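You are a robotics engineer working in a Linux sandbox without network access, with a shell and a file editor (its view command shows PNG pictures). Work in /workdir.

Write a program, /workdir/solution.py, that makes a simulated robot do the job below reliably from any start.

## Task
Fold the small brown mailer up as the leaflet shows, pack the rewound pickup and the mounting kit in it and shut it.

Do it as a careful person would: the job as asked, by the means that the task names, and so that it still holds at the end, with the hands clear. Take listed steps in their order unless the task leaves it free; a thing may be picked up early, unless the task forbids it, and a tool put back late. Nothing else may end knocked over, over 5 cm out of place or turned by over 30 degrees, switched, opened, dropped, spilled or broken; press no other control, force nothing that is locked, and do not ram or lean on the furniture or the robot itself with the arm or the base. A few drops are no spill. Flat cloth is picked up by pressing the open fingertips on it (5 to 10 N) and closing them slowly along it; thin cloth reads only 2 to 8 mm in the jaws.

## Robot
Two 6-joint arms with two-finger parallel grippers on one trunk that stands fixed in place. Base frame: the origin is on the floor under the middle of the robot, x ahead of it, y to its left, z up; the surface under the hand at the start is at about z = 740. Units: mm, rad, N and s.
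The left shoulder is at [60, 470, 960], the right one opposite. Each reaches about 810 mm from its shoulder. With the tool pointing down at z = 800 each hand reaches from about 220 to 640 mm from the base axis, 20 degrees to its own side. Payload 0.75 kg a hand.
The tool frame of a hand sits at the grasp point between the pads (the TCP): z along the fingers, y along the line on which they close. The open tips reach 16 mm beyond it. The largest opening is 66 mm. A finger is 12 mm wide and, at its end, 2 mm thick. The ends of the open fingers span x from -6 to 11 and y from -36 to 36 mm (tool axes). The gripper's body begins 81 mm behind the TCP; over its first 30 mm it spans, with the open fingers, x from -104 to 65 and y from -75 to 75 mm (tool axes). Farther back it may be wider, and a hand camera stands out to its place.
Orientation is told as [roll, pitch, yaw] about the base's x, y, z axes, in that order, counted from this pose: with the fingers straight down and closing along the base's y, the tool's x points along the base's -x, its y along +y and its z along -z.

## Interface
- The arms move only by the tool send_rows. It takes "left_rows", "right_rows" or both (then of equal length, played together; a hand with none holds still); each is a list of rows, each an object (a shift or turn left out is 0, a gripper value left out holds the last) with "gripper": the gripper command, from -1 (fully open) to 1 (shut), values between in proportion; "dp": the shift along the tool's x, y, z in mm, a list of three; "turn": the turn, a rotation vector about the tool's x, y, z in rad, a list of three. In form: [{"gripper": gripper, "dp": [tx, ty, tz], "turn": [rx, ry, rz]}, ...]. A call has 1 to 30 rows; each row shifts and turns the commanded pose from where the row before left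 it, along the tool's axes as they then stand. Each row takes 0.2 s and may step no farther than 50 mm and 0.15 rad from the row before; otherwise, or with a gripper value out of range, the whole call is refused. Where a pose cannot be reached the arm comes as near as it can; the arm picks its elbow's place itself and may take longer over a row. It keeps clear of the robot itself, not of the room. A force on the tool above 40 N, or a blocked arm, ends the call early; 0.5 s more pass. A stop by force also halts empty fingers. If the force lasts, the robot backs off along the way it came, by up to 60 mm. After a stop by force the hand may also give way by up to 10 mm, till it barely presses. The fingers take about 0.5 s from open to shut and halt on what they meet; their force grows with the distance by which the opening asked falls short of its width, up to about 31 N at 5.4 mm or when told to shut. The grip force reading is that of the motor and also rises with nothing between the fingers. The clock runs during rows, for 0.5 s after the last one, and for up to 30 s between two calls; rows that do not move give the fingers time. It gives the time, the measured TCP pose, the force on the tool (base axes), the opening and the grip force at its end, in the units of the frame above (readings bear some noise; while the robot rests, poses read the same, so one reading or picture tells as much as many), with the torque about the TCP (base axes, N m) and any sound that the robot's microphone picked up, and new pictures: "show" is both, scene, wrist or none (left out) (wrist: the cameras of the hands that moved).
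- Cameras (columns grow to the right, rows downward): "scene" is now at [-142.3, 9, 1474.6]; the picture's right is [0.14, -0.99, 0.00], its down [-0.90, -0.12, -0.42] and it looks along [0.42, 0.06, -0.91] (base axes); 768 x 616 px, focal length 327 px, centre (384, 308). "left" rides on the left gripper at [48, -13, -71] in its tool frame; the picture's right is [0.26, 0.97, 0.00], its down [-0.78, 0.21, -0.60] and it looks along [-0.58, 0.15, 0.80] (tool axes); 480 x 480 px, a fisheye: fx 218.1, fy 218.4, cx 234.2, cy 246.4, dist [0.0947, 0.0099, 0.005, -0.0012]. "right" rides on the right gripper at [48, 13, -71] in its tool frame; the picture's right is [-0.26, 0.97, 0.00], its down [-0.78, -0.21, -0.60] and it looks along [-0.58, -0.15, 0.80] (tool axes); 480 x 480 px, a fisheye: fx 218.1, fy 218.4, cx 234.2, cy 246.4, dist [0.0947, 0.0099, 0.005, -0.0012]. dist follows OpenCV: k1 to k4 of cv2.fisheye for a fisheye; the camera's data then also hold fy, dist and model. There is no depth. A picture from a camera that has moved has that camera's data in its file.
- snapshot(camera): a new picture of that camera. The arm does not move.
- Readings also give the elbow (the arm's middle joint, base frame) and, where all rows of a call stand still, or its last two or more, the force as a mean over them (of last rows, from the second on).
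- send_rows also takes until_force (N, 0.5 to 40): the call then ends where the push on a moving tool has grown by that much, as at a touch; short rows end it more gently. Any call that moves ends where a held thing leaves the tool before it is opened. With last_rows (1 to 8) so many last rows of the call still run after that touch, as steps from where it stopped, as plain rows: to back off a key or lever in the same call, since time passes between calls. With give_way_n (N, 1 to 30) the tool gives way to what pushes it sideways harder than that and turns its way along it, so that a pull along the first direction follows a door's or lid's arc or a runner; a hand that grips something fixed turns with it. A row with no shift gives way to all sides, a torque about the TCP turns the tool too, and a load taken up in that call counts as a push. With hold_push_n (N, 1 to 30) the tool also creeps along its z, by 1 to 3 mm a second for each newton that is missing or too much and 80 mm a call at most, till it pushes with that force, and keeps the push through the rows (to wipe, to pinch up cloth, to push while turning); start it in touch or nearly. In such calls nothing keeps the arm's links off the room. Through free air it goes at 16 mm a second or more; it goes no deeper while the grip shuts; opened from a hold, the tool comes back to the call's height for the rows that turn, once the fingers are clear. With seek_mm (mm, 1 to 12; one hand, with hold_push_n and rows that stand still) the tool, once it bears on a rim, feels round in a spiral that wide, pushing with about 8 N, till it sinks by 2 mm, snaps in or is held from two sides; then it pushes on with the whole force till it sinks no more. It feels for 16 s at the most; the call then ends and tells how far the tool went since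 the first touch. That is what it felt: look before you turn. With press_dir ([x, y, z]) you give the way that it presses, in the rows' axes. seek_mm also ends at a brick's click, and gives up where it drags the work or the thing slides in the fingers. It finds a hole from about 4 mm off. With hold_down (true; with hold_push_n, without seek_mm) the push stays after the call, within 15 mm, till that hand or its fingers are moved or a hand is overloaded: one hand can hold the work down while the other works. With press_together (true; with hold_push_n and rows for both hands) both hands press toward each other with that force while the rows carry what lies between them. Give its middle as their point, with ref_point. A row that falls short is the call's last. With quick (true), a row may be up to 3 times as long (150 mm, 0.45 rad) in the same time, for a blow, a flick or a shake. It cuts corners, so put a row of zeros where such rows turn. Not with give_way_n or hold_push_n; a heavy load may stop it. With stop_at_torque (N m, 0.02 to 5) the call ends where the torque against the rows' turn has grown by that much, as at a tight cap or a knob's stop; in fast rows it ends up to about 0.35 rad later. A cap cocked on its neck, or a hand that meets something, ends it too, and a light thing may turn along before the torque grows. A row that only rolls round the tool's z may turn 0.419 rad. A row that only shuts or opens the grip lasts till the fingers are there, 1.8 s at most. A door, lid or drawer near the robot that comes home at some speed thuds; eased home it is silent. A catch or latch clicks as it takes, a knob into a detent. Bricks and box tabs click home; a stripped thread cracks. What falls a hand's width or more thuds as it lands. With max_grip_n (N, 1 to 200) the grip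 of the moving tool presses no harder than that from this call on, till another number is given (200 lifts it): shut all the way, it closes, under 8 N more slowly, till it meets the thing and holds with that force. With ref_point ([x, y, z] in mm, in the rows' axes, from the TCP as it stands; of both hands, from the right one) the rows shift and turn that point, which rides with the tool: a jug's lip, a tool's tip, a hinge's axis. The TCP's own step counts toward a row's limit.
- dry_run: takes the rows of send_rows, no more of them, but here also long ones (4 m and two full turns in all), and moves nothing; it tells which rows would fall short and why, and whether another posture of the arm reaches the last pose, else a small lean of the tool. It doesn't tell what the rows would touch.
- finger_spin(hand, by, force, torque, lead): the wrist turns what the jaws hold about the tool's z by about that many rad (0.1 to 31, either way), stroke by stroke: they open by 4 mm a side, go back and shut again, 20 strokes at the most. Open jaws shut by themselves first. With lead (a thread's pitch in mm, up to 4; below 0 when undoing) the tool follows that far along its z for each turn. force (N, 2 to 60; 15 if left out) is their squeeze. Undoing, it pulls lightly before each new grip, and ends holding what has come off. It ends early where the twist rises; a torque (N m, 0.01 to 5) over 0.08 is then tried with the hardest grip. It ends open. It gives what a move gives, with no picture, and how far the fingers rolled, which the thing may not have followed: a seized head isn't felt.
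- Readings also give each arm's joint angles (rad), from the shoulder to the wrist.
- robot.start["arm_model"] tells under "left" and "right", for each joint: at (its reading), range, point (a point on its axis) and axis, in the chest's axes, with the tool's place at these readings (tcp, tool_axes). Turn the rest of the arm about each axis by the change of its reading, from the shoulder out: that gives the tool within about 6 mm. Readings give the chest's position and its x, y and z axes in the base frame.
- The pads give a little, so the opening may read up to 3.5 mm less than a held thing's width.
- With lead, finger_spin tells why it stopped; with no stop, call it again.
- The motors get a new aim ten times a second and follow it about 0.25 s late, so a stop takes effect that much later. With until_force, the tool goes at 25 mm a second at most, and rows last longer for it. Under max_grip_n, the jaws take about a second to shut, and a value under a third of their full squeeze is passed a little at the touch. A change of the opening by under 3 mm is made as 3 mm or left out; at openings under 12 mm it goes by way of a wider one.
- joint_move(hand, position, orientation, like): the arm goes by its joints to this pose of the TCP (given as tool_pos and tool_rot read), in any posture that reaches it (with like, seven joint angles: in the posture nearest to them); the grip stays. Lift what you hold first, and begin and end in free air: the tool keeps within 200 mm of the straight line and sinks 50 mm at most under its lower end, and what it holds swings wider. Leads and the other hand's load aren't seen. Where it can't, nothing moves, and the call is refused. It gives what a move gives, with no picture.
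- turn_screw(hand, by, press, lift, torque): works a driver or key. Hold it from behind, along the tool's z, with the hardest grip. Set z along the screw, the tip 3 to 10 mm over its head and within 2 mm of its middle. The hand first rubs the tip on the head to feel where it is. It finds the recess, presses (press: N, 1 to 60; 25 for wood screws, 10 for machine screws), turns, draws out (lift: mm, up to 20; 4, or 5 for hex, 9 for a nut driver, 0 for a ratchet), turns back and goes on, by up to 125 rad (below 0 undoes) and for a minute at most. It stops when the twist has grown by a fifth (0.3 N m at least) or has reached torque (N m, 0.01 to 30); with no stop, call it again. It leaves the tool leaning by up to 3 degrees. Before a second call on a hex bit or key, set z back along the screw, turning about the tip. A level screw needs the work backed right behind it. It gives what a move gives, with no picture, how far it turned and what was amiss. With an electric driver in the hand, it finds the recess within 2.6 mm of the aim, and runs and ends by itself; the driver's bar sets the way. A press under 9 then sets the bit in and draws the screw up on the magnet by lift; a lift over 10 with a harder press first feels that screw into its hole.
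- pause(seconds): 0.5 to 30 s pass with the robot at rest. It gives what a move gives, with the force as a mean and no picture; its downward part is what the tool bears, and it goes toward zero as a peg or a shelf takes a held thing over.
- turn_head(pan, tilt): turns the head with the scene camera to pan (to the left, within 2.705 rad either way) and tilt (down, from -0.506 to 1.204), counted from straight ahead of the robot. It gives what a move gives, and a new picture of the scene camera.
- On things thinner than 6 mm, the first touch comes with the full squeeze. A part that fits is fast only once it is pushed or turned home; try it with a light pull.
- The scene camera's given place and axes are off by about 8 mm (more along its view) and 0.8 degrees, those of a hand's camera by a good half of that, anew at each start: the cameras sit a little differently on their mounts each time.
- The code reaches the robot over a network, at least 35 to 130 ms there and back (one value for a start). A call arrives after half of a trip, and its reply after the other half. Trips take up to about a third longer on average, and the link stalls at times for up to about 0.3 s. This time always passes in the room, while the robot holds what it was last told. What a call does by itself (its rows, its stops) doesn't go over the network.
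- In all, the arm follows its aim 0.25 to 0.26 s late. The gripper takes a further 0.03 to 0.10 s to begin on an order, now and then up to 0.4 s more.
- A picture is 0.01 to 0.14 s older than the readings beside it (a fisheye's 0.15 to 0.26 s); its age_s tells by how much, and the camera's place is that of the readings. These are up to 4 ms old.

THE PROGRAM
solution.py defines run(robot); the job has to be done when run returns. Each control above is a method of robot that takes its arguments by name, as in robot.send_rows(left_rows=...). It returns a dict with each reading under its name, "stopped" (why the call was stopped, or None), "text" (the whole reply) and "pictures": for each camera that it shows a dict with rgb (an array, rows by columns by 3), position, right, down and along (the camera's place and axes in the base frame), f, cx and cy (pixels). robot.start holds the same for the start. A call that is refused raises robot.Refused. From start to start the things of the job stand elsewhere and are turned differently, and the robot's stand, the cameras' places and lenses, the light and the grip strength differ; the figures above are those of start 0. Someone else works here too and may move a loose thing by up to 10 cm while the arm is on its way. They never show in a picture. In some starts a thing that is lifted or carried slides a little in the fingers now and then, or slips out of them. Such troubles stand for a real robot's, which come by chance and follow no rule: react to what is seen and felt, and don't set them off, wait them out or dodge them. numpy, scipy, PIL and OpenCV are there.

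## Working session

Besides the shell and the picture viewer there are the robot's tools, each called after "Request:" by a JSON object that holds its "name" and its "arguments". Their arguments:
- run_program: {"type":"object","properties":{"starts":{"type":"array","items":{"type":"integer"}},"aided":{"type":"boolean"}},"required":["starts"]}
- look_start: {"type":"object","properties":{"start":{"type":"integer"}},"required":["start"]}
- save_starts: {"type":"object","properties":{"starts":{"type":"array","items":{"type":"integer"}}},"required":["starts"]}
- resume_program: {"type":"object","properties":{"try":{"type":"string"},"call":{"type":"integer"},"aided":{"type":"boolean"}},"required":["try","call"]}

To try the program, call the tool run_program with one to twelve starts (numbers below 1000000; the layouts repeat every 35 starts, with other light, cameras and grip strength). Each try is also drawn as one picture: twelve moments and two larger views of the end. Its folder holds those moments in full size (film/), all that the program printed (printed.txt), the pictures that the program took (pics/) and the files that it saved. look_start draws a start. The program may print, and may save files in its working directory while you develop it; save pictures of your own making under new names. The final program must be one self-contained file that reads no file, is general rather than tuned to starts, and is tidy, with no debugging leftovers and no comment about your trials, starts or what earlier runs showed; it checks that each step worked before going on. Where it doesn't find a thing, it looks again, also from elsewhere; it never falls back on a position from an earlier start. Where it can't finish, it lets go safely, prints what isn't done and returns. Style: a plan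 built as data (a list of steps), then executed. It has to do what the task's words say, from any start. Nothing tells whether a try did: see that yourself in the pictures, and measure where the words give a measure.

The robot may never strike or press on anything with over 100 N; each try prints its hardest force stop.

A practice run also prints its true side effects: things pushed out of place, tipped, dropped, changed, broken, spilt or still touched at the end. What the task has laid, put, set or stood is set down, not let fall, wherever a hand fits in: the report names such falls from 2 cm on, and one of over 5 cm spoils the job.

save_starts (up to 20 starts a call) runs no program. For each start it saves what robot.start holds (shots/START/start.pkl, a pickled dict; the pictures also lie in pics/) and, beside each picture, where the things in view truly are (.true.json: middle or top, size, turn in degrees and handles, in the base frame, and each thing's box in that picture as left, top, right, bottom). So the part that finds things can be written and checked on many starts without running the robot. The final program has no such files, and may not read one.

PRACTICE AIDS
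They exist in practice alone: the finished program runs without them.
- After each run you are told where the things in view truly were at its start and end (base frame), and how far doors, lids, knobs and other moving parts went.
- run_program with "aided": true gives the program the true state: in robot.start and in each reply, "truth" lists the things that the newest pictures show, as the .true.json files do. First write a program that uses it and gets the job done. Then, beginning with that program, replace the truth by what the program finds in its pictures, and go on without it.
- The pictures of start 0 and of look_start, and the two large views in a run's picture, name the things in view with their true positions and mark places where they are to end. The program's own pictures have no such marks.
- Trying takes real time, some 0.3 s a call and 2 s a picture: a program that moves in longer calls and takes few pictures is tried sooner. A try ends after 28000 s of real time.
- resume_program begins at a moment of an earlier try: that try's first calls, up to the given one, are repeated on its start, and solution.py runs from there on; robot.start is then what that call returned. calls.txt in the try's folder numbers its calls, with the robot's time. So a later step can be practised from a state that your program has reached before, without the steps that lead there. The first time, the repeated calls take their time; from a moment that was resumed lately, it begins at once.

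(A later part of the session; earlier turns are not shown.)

```bash
cd /workdir; ls; ls src; wc -l src/*.py; cat mk; cat o; cat dry
```

```text
__pycache__
an1.py
an2.py
an3.py
an4.py
an5.py
dev.py
dry
feas.py
fits.pkl
flatfit.py
geo.py
mk
o
pics
pics.py
runs
sc.py
shots
solution.py
src
start0
tr.py
v
arm.py
body.py
cam.py
devarm.py
devrig.py
e1.py
e2.py
e3.py
e4.py
e5.py
e6.py
e7.py
e8.py
e9.py
kin.py
model.py
  203 src/arm.py
   25 src/body.py
   39 src/cam.py
   54 src/devarm.py
  204 src/devrig.py
   27 src/e1.py
   48 src/e2.py
   26 src/e3.py
   46 src/e4.py
   66 src/e5.py
   92 src/e6.py
  238 src/e7.py
    9 src/e8.py
   33 src/e9.py
  107 src/kin.py
   37 src/model.py
 1254 total
#!/usr/bin/env python3
"""mk [-r RUN CALL] files... : builds solution.py; -r embeds the rig's state at that call for resume_program"""
import sys, pickle, glob, base64, py_compile
a = sys.argv[1:]; state = None
if a[0] == '-r':
    L = pickle.load(open(sorted(glob.glob('/workdir/runs/*' + a[1] + '*'))[0] + '/log.pkl', 'rb'))
    state = [d for d in L if d.get('call') == int(a[2])][-1]['state']; a = a[3:]
s = ''.join(open('/workdir/src/' + f).read() for f in a)
if any('dev' in f for f in a):
    s += '\nSTATE = %r\n' % (base64.b64encode(state) if state else None)
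open('/workdir/solution.py', 'w').write(s); py_compile.compile('/workdir/solution.py', doraise=True)
#!/bin/bash
cat $(ls -d /workdir/runs/* | tail -1)/out.txt | sed -e "s/array([^)]*)/v/g" | cut -c1-${1:-200}
#!/usr/bin/env python3
"""offline check of the steps in solution.py"""
import sys, os, pickle, json, types
os.chdir('/tmp')
exec(compile(open('/workdir/solution.py').read(), 'solution.py', 'exec'))
start = pickle.load(open('/workdir/shots/7/start.pkl', 'rb'))
start['truth'] = json.load(open('/workdir/shots/7/pics/000_scene.true.json'))['things']
start['time'] = 0
SEEN = set()
class Dry(DevRig):
    dry = True
    def say(self, *a):
        s = ' '.join(str(x) for x in a)
        if s.startswith('--'): self.head = s.split('[')[0]
        elif s.startswith('   ??'):
            k = self.head + s.split()[1]
            if k not in SEEN: print(self.head, s[5:])
            SEEN.add(k)
    def wait(self, s): pass
    def snap(self, *c): pass
    def rep(self, tag, hand, *a):
        if str(self.step) in sys.argv[1:]:
            T = self.arms[hand].goal; o = self.arms[OTHER[hand]]
            print('     ', tag, hand[0], 'q', self.arms[hand].q.round(2), 'tip', apply(inv(self.box) @ T, TIP).round(), *clashes(hand, T, self.arms[hand].opening, None, (o.hand, o.goal, o.opening)))
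    def look(self, *c):
        if self.box is None: self.box, self.angles = self.M(), self.true_angles()
    def sync(self, hand, T=None):
        a = self.arms[hand]
        if T is not None: a.q, a.goal = a.joints(T), T
    def play(self, commands, grips=None, rest=0, **o):
        for h in commands: self.arms[h].q = self.arms[h].joints(self.arms[h].goal)
        for h, g in (grips or {}).items(): self.arms[h].opening = (1 - g) * 33
        return True
Dry(types.SimpleNamespace(start=start)).steps(STEPS)
```

```bash
cd /workdir; cat src/kin.py src/cam.py src/model.py src/body.py
```

```text
import math
import numpy as np
import cv2

SIDE = {"left": 1.0, "right": -1.0}
UPPER = math.hypot(60.0, 300.0)
CRANK = math.atan2(60.0, 300.0)
FOREARM = 300.0
HAND = 199.8
LOW = np.array([-3.054, -1.815, 0.035, -3.054, -1.832, -3.054])
HIGH = np.array([3.054, 1.221, 3.106, 3.054, 2.199, 3.054])
EX, EY, EZ = np.eye(3)


def vec(*a):
    return np.array(a, float)


def unit(v):
    v = np.asarray(v, float)
    return v / (np.linalg.norm(v) + 1e-12)


def rot(axis, angle=1.0):
    return cv2.Rodrigues(np.asarray(axis, float) * angle)[0]


def rotvec(R):
    v = vec(R[2, 1] - R[1, 2], R[0, 2] - R[2, 0], R[1, 0] - R[0, 1]) / 2
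    s, c = np.linalg.norm(v), (np.trace(R) - 1) / 2
    if s < 1e-6 and c < 0:
        return cv2.Rodrigues(R)[0].ravel()
    return v * (math.atan2(s, c) / s) if s > 1e-12 else v


def pose(R=None, p=None):
    T = np.eye(4)
    if R is not None:
        T[:3, :3] = R
    if p is not None:
        T[:3, 3] = p
    return T


def inv(T):
    return pose(T[:3, :3].T, -T[:3, :3].T @ T[:3, 3])


def apply(T, p):
    return np.asarray(p, float) @ T[:3, :3].T + T[:3, 3]


def wrap(a):
    return (a + math.pi) % (2 * math.pi) - math.pi


def read_pose(reply, hand):
    r, p, y = reply[hand + "_tool_rot"]
    R = rot(EZ, y) @ rot(EY, p) @ rot(EX, r) @ np.diag([-1.0, 1.0, -1.0])
    return pose(R, reply[hand + "_tool_pos"])


def read_joints(reply, hand):
    q = np.delete(np.array(reply[hand + "_joint angles"], float), 2)
    q[[0, 3, 5]] *= -SIDE[hand]
    return q


def shoulder(hand):
    return vec(60.0, 470.0 * SIDE[hand], 960.0)


def chain(hand, q):
    """The tool's pose, and each joint's axis and a point on it."""
    R1 = rot(EZ, q[0])
    s = shoulder(hand)
    elbow = s + R1 @ vec(math.sin(q[1] + CRANK), 0, math.cos(q[1] + CRANK)) * UPPER
    R3 = R1 @ rot(EY, q[1] + q[2])
    wrist = elbow + R3[:, 2] * FOREARM
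    R4 = R3 @ rot(EZ, q[3])
    R = R4 @ rot(EY, q[4]) @ rot(EZ, q[5])
    axes = np.array([EZ, R1[:, 1], R1[:, 1], R3[:, 2], R4[:, 1], R[:, 2]])
    return pose(R, wrist + R[:, 2] * HAND), axes, np.array([s, s, elbow, wrist, wrist, wrist])


def fk(hand, q):
    return chain(hand, q)[0]


def jacobian(hand, q):
    T, axes, points = chain(hand, q)
    return np.vstack([np.cross(axes, T[:3, 3] - points).T, axes.T])


def ik(hand, T, near=None):
    """Joint angles for a tool pose, elbow up; they may lie outside the joints' ranges."""
    w = T[:3, 3] - T[:3, 2] * HAND - shoulder(hand)
    r, d = math.hypot(w[0], w[1]), np.linalg.norm(w)
    bend = math.acos(np.clip((d * d - UPPER ** 2 - FOREARM ** 2) / (2 * UPPER * FOREARM), -1, 1))
    lean = math.atan2(r, w[2]) - math.atan2(FOREARM * math.sin(bend), UPPER + FOREARM * math.cos(bend))
    q = np.zeros(6)
    q[:3] = math.atan2(w[1], w[0]), lean - CRANK, bend + CRANK
    M = (rot(EZ, q[0]) @ rot(EY, q[1] + q[2])).T @ T[:3, :3]
    q[3:] = math.atan2(M[1, 2], M[0, 2]), math.acos(np.clip(M[2, 2], -1, 1)), math.atan2(M[2, 1], -M[2, 0])
    if near is not None:
        q[5] = near[5] + wrap(q[5] - near[5])
    return q


class View:
    """A picture with its camera; T places the camera (x right, y down, z along)."""

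    def __init__(self, pic):
        self.rgb = np.ascontiguousarray(pic["rgb"])
        U, _, Vt = np.linalg.svd(np.column_stack([pic["right"], pic["down"], pic["along"]]))
        self.T = pose(U @ Vt, pic["position"])
        self.f = vec(pic["f"], pic.get("fy", pic["f"]))
        self.c = vec(pic["cx"], pic["cy"])
        self.dist = pic.get("dist")

    def pixels(self, P):
        """Pixels of points given in the camera's own frame."""
        P = np.asarray(P, float)
        if self.dist is None:
            return P[..., :2] / np.maximum(P[..., 2:], 1e-3) * self.f + self.c
        r = np.hypot(P[..., 0], P[..., 1]) + 1e-9
        a = np.minimum(np.arctan2(r, P[..., 2]), 1.6)
        k, s = self.dist, a * a
        a = a * (1 + s * (k[0] + s * (k[1] + s * (k[2] + s * k[3]))))
        return P[..., :2] * (a / r)[..., None] * self.f + self.c

    def project(self, P, T=None):
        return self.pixels(apply(inv(self.T if T is None else T), P))

    def rays(self, uv):
        """Unit rays through pixels, in the camera's own frame."""
        m = (np.asarray(uv, float) - self.c) / self.f
        r = np.linalg.norm(m, axis=-1) + 1e-9
        if self.dist is None:
            a = np.arctan(r)
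        else:
            k, a = self.dist, r.copy()
            for _ in range(12):
                s = a * a
                a = r / (1 + s * (k[0] + s * (k[1] + s * (k[2] + s * k[3]))))
        return np.concatenate([m * (np.sin(a) / r)[..., None], np.cos(a)[..., None]], axis=-1)


# The blank in its own frame: origin under the base's middle, X to the right, Y toward the lid.
CARD = 3.0


def mirrored(half):
    return half + [(-x, y) for x, y in half[::-1]]


def cut_out():
    """name: (parent, point on the crease, crease axis, outline)."""
    notch = [(10 * math.cos(a), -110.3 + 10 * math.sin(a)) for a in np.radians([0, 30, 60])]
    corner = [(47 + 19 * math.cos(a), 242.5 + 19 * math.sin(a)) for a in np.radians([0, 22, 45, 68, 90])]
    panels = {
        "base": (None, (0, 0), (1, 0), mirrored([(83.2, -51.5), (83.2, 51.5)])),
        "front": ("base", (0, -51.5), (-1, 0), mirrored(notch[::-1] + [(80, -110.3), (80, -51.5)])),
        "back": ("base", (0, 51.5), (1, 0), mirrored([(80, 51.5), (80, 110.4)])),
        "lid": ("back", (0, 110.4), (1, 0), mirrored([(72, 110.4), (72, 210.1)])),
        "tuck": ("lid", (0, 210.1), (1, 0), mirrored([(66, 210.1)] + corner)),
    }
    ear = [(80, 54.2), (122, 54.2), (126, 58), (126, 92), (102, 106.2), (80, 107.6)]
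    wing = [(72, 113), (79, 113.6), (88, 118), (97, 124.5), (107, 135.5), (114, 145), (120.3, 155),
            (120.3, 185), (72, 202)]
    for side, s in (("left", -1), ("right", 1)):
        for name, parent, x, outline in (
                ("outer", "base", 83.2, [(83.2, -52.3), (141.6, -52.3), (141.6, 52.3), (83.2, 52.3)]),
                ("top", side + " outer", 142.3, [(141.6, -48.3), (149, -48.3), (149, 48.3), (141.6, 48.3)]),
                ("inner", side + " top", 149, [(149, -48.3), (205.7, -45.3), (205.7, 45.3), (149, 48.3)]),
                ("back ear", "back", 80, ear),
                ("front ear", "front", 80, [(x, -y) for x, y in ear[::-1]]),
                ("wing", "lid", 72, wing)):
            panels[side + " " + name] = (parent, (s * x, 0), (0, -s), [(s * x, y) for x, y in outline[::s]])
    return panels


PANELS = cut_out()


def hull_boxes(hand, opening):
    """The gripper as boxes in the tool frame: (low corner, high corner)."""
    y = 13 * -SIDE[hand]
    boxes = [((-36, -75, -111), (18, 75, -81)), ((-30, -32, -215), (26, 32, -111)), ((-104, -22, -140), (-30, 22, -94)),
             ((18, y - 11, -100), (65, y + 11, -68))]
    for s in (-1, 1):
        for h0, h1 in ((0, 8), (8, 20), (20, 35), (35, 55), (55, 75), (75, 97)):
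            h = (h0 + h1) / 2
            ys = sorted((s * opening / 2, s * (opening / 2 + min(1.5 + .44 * h, 40))))
            boxes.append(((-5.5 - .13 * h, ys[0], 16 - h1), (5.5 + .2 * h, ys[1], 16 - h0)))
    return np.array(boxes, float)


def frames(M, angles):
    """Where each panel of the flat blank lies, for fold angles in degrees."""
    F = {}
    for name, (parent, point, axis, _) in PANELS.items():
        if parent is None:
            F[name] = M
        else:
            p, R = vec(*point, CARD / 2), rot(vec(*axis, 0), math.radians(angles.get(name, 0.0)))
            F[name] = F[parent] @ pose(R, p - R @ p)
    return F
```

```bash
cd /workdir; cat src/arm.py src/devrig.py
```

```text
LAG = vec(0.003, 0.0095, 0.0075, 0.002, 0.0035, 0.002)
LAG_BY_LOAD = vec(0.0, 0.00125, 0.0, 0.0, 0.0, 0.0)
SAG = vec(0.0, 0.0029, 0.002, 0.0, 0.007, 0.0)
STIFF = vec(130.0, 185.0, 400.0, 90.0, 110.0, 20.0)
TIP = vec(0.0, 0.0, 16.0)


def weight_torque(hand, q):
    T, axes, points = chain(hand, q)
    links = ((0.8, (points[1] + points[2]) / 2, 2), (0.9, (points[2] + points[3]) / 2, 3),
             (0.9, points[3] + T[:3, 2] * 90, 5))
    torque = np.zeros(6)
    for mass, at, n in links:
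        lever = at - points[:n]
        torque[:n] += mass * 9.81e-3 * (axes[:n, 1] * lever[:, 0] - axes[:n, 0] * lever[:, 1])
    return torque


def aim(z, x):
    """Axes of a tool that points along z, with its x as near to x as can be."""
    z = unit(z)
    x = unit(np.asarray(x, float) - z * np.dot(x, z))
    return np.column_stack([x, np.cross(z, x), z])


def at(R, point, tip=TIP):
    return pose(R, np.asarray(point, float) - R @ tip)


def blend(A, B, t):
    w = rotvec(A[:3, :3].T @ B[:3, :3])
    return pose(A[:3, :3] @ rot(w, t), A[:3, 3] + (B[:3, 3] - A[:3, 3]) * t)


def gap(A, B):
    return np.linalg.norm(A[:3, 3] - B[:3, 3]), np.linalg.norm(rotvec(A[:3, :3].T @ B[:3, :3]))


def line(A, B, step, turn=0.1):
    d, a = gap(A, B)
    n = max(1, math.ceil(max(d / step, a / turn)))
    return [blend(A, B, (i + 1) / n) for i in range(n)]


class Arm:
    """One arm: what its readings truly mean, and which commands bring it where it is wanted."""

    def __init__(self, hand, start):
        self.hand = hand
        self.offset = np.zeros(6)
        self.flex = np.zeros(6)
        self.shift = np.zeros(3)
        self.read(start)
        self.command = read_pose(start, hand)
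        self.sag = SAG.copy()
        self.goal = self.now()
        self.grip = -1.0

    def read(self, reply):
        self.q = ik(self.hand, read_pose(reply, self.hand), read_joints(reply, self.hand))
        self.opening = reply[self.hand + "_opening"]
        self.force = vec(*reply[self.hand + "_contact_force"])

    def true_pose(self, q):
        T = fk(self.hand, q + self.offset + self.flex * weight_torque(self.hand, q))
        T[:3, 3] += self.shift
        return T

    def now(self):
        return self.true_pose(self.q)

    def joints(self, T):
        q = ik(self.hand, pose(T[:3, :3], T[:3, 3] - self.shift)) - self.offset
        q = q - self.flex * weight_torque(self.hand, q)
        q[5] = wrap(q[5])
        return q

    def lag(self, q):
        return LAG + LAG_BY_LOAD * np.abs(weight_torque(self.hand, q))

    def strain(self):
        """How far each joint lies short of its command, the weight's part aside."""
        return wrap(ik(self.hand, self.command) - self.q) + self.sag * weight_torque(self.hand, self.q)

    def commands(self, path, push=None, lead=1.0):
        """Commanded poses along a path: each joint is led by its friction, and by a wanted push."""
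        before, out = self.q, []
        side = np.clip(self.strain() / self.lag(self.q), -1, 1)
        for T in path:
            q = self.joints(T)
            side = np.clip(side + (q - before) / (LAG * 0.15), -1, 1)
            c = q + self.lag(q) * side * lead - self.sag * weight_torque(self.hand, q)
            if push is not None:
                c += jacobian(self.hand, q)[:3].T @ push * 1e-3 / STIFF
            out.append(fk(self.hand, np.clip(c, LOW + 0.005, HIGH - 0.005)))
            before = q
        return out


class Rig:
    def __init__(self, robot):
        self.robot = robot
        self.reply = robot.start
        self.arms = {hand: Arm(hand, robot.start) for hand in SIDE}
        self.heard = ""

    def take(self, reply):
        self.reply = reply
        for arm in self.arms.values():
            arm.read(reply)

    def wait(self, seconds):
        self.take(self.robot.pause(seconds=seconds))

    def sync(self, hand, T=None):
        """A move by the joints, after which the commanded pose is known."""
        arm = self.arms[hand]
        q = arm.q if T is None else arm.joints(T)
        C = fk(hand, q)
        R = C[:3, :3] @ np.diag([-1.0, 1.0, -1.0])
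        angles = [math.atan2(R[2, 1], R[2, 2]), -math.asin(R[2, 0]), math.atan2(R[1, 0], R[0, 0])]
        like = np.insert(q * np.where([1, 0, 0, 1, 0, 1], -SIDE[hand], 1), 2, 0.0)
        arm.command, arm.goal = C, arm.true_pose(q)
        self.take(self.robot.joint_move(hand=hand, position=C[:3, 3].tolist(), orientation=angles,
                                        like=like.tolist()))

    def play(self, commands, grips=None, rest=0, ramp=False, **options):
        """Sends each hand through its commanded poses, together."""
        grips = grips or {}
        hands = list(dict.fromkeys([*commands, *grips]))
        count = max([len(c) for c in commands.values()] + [1])
        poses = {h: [self.arms[h].command] for h in hands}
        for i in range(count):
            ends = {h: commands[h][min(i, len(commands[h]) - 1)] if h in commands else poses[h][-1] for h in hands}
            parts = max(len(line(poses[h][-1], ends[h], 49.0, 0.147)) for h in hands)
            for h in hands:
                poses[h] += [blend(poses[h][-1], ends[h], (k + 1) / parts) for k in range(parts)]
        moving = len(poses[hands[0]]) - 1
        ramps = {h: np.linspace(self.arms[h].grip if ramp else g, g, moving + 1)[1:] for h, g in grips.items()}
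        for h in hands:
            poses[h] += [poses[h][-1]] * rest
        for first in range(0, len(poses[hands[0]]) - 1, 30):
            rows = {}
            for h in hands:
                part = poses[h][first:first + 31]
                steps = [inv(A) @ B for A, B in zip(part, part[1:])]
                rows[h + "_rows"] = [{"dp": D[:3, 3].tolist(), "turn": rotvec(D[:3, :3]).tolist()} for D in steps]
                for row, grip in zip(rows[h + "_rows"], ramps.get(h, [])[first:]):
                    self.arms[h].grip = row["gripper"] = float(grip)
                self.arms[h].command = part[-1]
            self.take(self.robot.send_rows(**rows, **options))
            if self.reply["stopped"]:
                for arm in self.arms.values():
                    if arm.hand in hands or "measured" in self.reply["stopped"]:
                        arm.command, arm.goal = read_pose(self.reply, arm.hand), arm.now()
                return False
        return True

    def trace(self, paths, push=None, grips=None, **options):
        """Sends each hand along its path of true tool poses."""
        for hand, path in paths.items():
            self.arms[hand].goal = path[-1]
        return self.play({h: self.arms[h].commands(path, push) for h, path in paths.items()}, grips, **options)

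    def follow(self, hand, poses, step=12.0, push=None, grip=None, **options):
        """Straight lines through true tool poses."""
        path = [self.arms[hand].goal]
        for T in poses:
            path += line(path[-1], T, step)
        return self.trace({hand: path[1:]}, push, None if grip is None else {hand: grip}, **options)

    def travel(self, hand, T, grip=None):
        """Through free air, joint by joint."""
        arm = self.arms[hand]
        a, b = arm.q, arm.joints(T)
        n = max(len(line(arm.now(), T, 42.0, 0.135)), math.ceil(abs(b[5] - a[5]) / 0.135))
        path = [arm.true_pose(a + (b - a) * (i + 1) / n) for i in range(n - 1)] + [T]
        return self.trace({hand: path}, None, None if grip is None else {hand: grip})

    def relax(self, hand, push=None):
        """Commands the place where the arm stands, so that it presses with the given push only."""
        arm = self.arms[hand]
        arm.goal = arm.now()
        return self.play({hand: arm.commands([arm.goal], push, lead=0.0)})

    def settle(self, hand, within=1.2, tries=3):
        """Takes out what is left between the tool and its goal."""
        arm = self.arms[hand]
        for _ in range(tries):
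            if np.linalg.norm(apply(arm.now(), TIP) - apply(arm.goal, TIP)) < within:
                return True
            miss = arm.joints(arm.goal) - arm.q
            strain, lag = arm.strain(), arm.lag(arm.q)
            turning = (miss * strain < 0.3 * lag * np.abs(miss)) & (np.abs(miss) > 0.0015)
            step = miss + np.where(turning, np.sign(miss) * lag * 0.9 - strain, 0)
            self.play({hand: [fk(hand, ik(hand, arm.command) + step)]})
        return False


def jaws(opening):
    return 1.0 - opening / 33.0


import pickle, base64, itertools
CAL7 = {'left': ([0.96, -0.34, -1.33, -2.85, -6.03, 5.51], [0, -0.01, .38, 1.0, -1.42, 0], [-13.05, -2.36, -1.88]),
        'right': ([-0.13, -1.85, 1.13, -1.99, -1.3, 1.97], [0, .09, .18, -.43, -.47, 0], [-3.08, 6.7, -3.44])}
PART = ['rail', 'motor', 'd405', 'cam'] + ['%s%d' % (s, i) for s in '-+' for i in range(6)]


OTHER = {'left': 'right', 'right': 'left'}


class Failed(Exception):
    pass


def short(n):
    return ''.join(w[0] for w in n.split()) if ' ' in n else n


def tname(n):
    return n.replace('small brown mailer', '').replace(' wall', '').replace(' lid', ' ' if 'wing' in n else ' lid').replace(' flap', '').strip().replace('  ', ' ')


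def cloud(outline):
    o = np.array(outline, np.float32)
    g = [(x, y) for x in np.arange(o[:, 0].min() + 2, o[:, 0].max(), 5) for y in np.arange(o[:, 1].min() + 2, o[:, 1].max(), 5)
         if cv2.pointPolygonTest(o, (float(x), float(y)), False) >= 0]
    for a, b in zip(o, np.roll(o, -1, 0)):
        g += list(np.linspace(a, b, int(np.linalg.norm(a - b) / 3) + 2))
    return np.c_[np.array(g), np.full(len(g), 1.5)]


CLOUD = {n: cloud(p[3]) for n, p in PANELS.items()}


def box_gap(boxes, P):
    d = np.maximum(boxes[:, None, 0] - P, P - boxes[:, None, 1])
    return np.where(d.max(-1) < 0, d.max(-1), np.linalg.norm(np.maximum(d, 0), axis=-1)).min(1)


def clashes(hand, T, opening, F, other=None, near=3):
    B, out = hull_boxes(hand, opening), []
    for n, C in (CLOUD.items() if F else ()):
        g = box_gap(B, apply(inv(T) @ F[n], C))
        if g.min() < near:
            out.append('%s/%s' % (short(n), PART[g.argmin()]))
    K = apply(T, np.array([list(itertools.product(*zip(*b))) for b in B[:4]]))
    if K[..., 2].min() < 748:
        out.append('TABLE%.0f' % (K[..., 2].min() - 740))
    p = np.maximum(K[..., 0] - 170, K[..., 2] - 833).min()
    if p < 25:
        out.append('PLATE%.0f' % p)
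    if other:
        O = np.vstack([np.array(list(itertools.product(*[np.linspace(l, h, 5) for l, h in zip(*b)]))) for b in hull_boxes(other[0], other[2])])
        g = box_gap(B, apply(inv(T) @ other[1], O))
        if g.min() < 22:
            out.append('HAND%.0f' % g.min())
    return out


class DevRig(Rig):
    def __init__(self, robot):
        Rig.__init__(self, robot)
        self.log, self.tag, self.truth, self.calls, self.step, self.memo = [], '', {}, 0, 0, {}
        self.out = open('out.txt', 'w')
        self.see(robot.start)
        self.box = self.angles = None
        self.shown = {}
        if STATE and robot.start.get('time', 1) > 0:
            arms, self.truth, self.calls, self.step, self.memo, self.box, self.angles = pickle.loads(base64.b64decode(STATE))
            for h in SIDE:
                self.arms[h].__dict__.update(arms[h])

    def state(self):
        return pickle.dumps(({h: a.__dict__ for h, a in self.arms.items()}, self.truth, self.calls, self.step, self.memo, self.box, self.angles))

    def say(self, *a):
        print(*a, file=self.out, flush=True)

    def cal7(self):
        for h, (o, f, s) in CAL7.items():
            a = self.arms[h]
            a.offset, a.flex, a.shift = vec(*o) * .01, vec(*f) * .01, vec(*s)
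            a.goal = a.now()

    def see(self, r):
        for t in r.get('truth') or []:
            self.truth[tname(t['name'])] = dict(t, call=self.calls)

    def take(self, reply):
        Rig.take(self, reply)
        self.calls += 1
        self.see(reply)
        d = {k: v for k, v in reply.items() if k != 'pictures'}
        d.update(tag=self.tag, n=self.calls, cmd={h: a.command.copy() for h, a in self.arms.items()},
                 goal={h: a.goal.copy() for h, a in self.arms.items()}, now={h: a.now() for h, a in self.arms.items()})
        self.log.append(d)
        extra = [l[:150] for l in reply['text'].split('\n') if not l.startswith(('left', 'right', 'chest', 'head', 'truth', 'time', 'stop'))]
        if reply['stopped'] or extra:
            self.say('   !!', self.calls, (reply['stopped'] or '')[:90], extra)

    dry = False

    def trace(self, paths, push=None, grips=None, **options):
        notes = {}
        F = frames(self.box, self.angles)
        for h, path in paths.items():
            a, o = self.arms[h], self.arms[OTHER[h]]
            op = a.opening if h not in (grips or {}) else (1 - grips[h]) * 33
            for i, T in enumerate(path):
                O = paths[o.hand][min(i, len(paths[o.hand]) - 1)] if o.hand in paths else o.goal
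                for c in clashes(h, T, op, F if self.dry else None, (o.hand, O, o.opening)):
                    k = c.rstrip('-0123456789') if c[0].isupper() else c.split('/')[0] + '/' + (c.split('/')[1] if c[-1] not in '0123' else 'finger')
                    if not k.endswith('finger'):
                        notes[h[0] + ':' + k] = min(notes.get(h[0] + ':' + k, 99), float(c[len(k):]) if c[0].isupper() else 0)
                q = a.joints(T)
                if gap(a.true_pose(q), T)[0] > 1.5 or q[2] < .3:
                    notes[h[0] + ':REACH'] = q[2]
                for j in np.flatnonzero((q < LOW + .06) | (q > HIGH - .06)):
                    notes[h[0] + ':JOINT%d' % j] = q[j]
                if q[4] < .2:
                    notes[h[0] + ':WRIST'] = q[4]
        if notes:
            import sys
            f = sys._getframe(1)
            while f.f_code.co_name in ('follow', 'travel'):
                f = f.f_back
            key = (self.step, f.f_lineno)
            if key not in self.memo:
                self.say('   ?? %s:%d' % (f.f_code.co_name, f.f_lineno), ' '.join('%s %.2g' % kv for kv in notes.items()))
            self.memo[key] = 1
        return Rig.trace(self, paths, push, grips, **options)

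    def expect(self, **angles):
        self.angles.update({k.replace('_', ' '): v for k, v in angles.items()})

    def need(self, ok, what=''):
        if not ok and not self.dry:
            raise Failed(what)

    def snap(self, *cams):
        for c in cams:
            r = self.robot.snapshot(camera=c)
            self.calls += 1
            self.see(r)
            self.log.append(dict(tag=self.tag, n=self.calls, pics=r['pictures'], truth=r.get('truth'), q={h: a.q.copy() for h, a in self.arms.items()},
                                 open={h: a.opening for h, a in self.arms.items()}, now={h: a.now() for h, a in self.arms.items()}))

    def M(self):
        t = self.truth['']
        piv = {'front': (0, -51.5), 'back': (0, 51.5), 'left outer': (-83.2, 0), 'right outer': (83.2, 0)}
        A, B = [(0, 0)], [t['centre'][:2]]
        yaws = [math.radians(t['yaw'])]
        for n, p in piv.items():
            u = self.truth.get(n)
            if u and u['call'] == t['call']:
                A.append(p), B.append(u['pivot'][:2])
                yaws.append(yaws[0] + wrap(math.atan2(u['axis'][1], u['axis'][0]) - math.atan2(PANELS[n][2][1], PANELS[n][2][0]) - yaws[0]))
        R = rot(EZ, (yaws[0] + np.mean(yaws[1:] or yaws)) / 2)
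        return pose(R, [*(np.array(B) - np.array(A) @ R[:2, :2].T).mean(0), 740])

    def true_angles(self):
        return {**dict.fromkeys(PANELS, 0.0), **{n: t['now'] for n, t in self.truth.items() if 'now' in t}}

    def look(self, *cams):
        self.snap(*(cams or ('scene',)))
        self.box, self.angles = self.M(), self.true_angles()

    def rep(self, tag, hand, finger=0):
        a, M = self.arms[hand], self.M()
        f = lambda T: apply(inv(M) @ T, TIP + EY * finger * a.opening / 2)
        ang = {n: t['now'] for n, t in self.truth.items() if abs(t.get('now', 0) - self.shown.get(n, 0)) > 2.5}
        self.shown.update(ang)
        b = self.truth['']
        I = lambda v: ' '.join('%.0f' % x for x in v)
        o = self.arms[OTHER[hand]]
        c = clashes(hand, a.now(), a.opening, frames(M, self.true_angles()), (o.hand, o.now(), o.opening))
        self.say('%3d %-7s %s at %s err %s F %s op %.0f/%.0f |' % (self.calls, tag, hand[0], I(f(a.now())), I(M[:3, :3].T @ (apply(a.now(), TIP) - apply(a.goal, TIP))), I(M[:3, :3].T @ a.force), a.opening, self.reply[hand + '_gripper_force']),
                 ' '.join('%s=%.0f' % (short(k), v) for k, v in sorted(ang.items())), '|', I(M[:2, 3]), '%.0f' % b['yaw'], b.get('tilt') or '', ' '.join(c))
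        if tag not in ('drag', 'slide') and (gap(M, self.box)[0] > 14 or gap(M, self.box)[1] > .14):
            raise Failed('blank moved')

    def save(self):
        pickle.dump(self.log, open('log.pkl', 'wb'))

    def steps(self, steps):
        while self.step < len(steps):
            f, *args = steps[self.step]
            self.tag = '%d %s' % (self.step, f.__name__)
            self.say('--', self.tag, args, 'from call', self.calls, 't', self.reply.get('time'))
            f(self, *args)
            self.step += 1
            self.log.append(dict(call=self.calls, state=self.state(), tag=self.tag))


def run(robot):
    G = DevRig(robot)
    try:
        G.steps(STEPS)
    except Failed as e:
        G.say('FAILED', e)
        G.snap('scene', 'left', 'right')
    finally:
        G.save()
```

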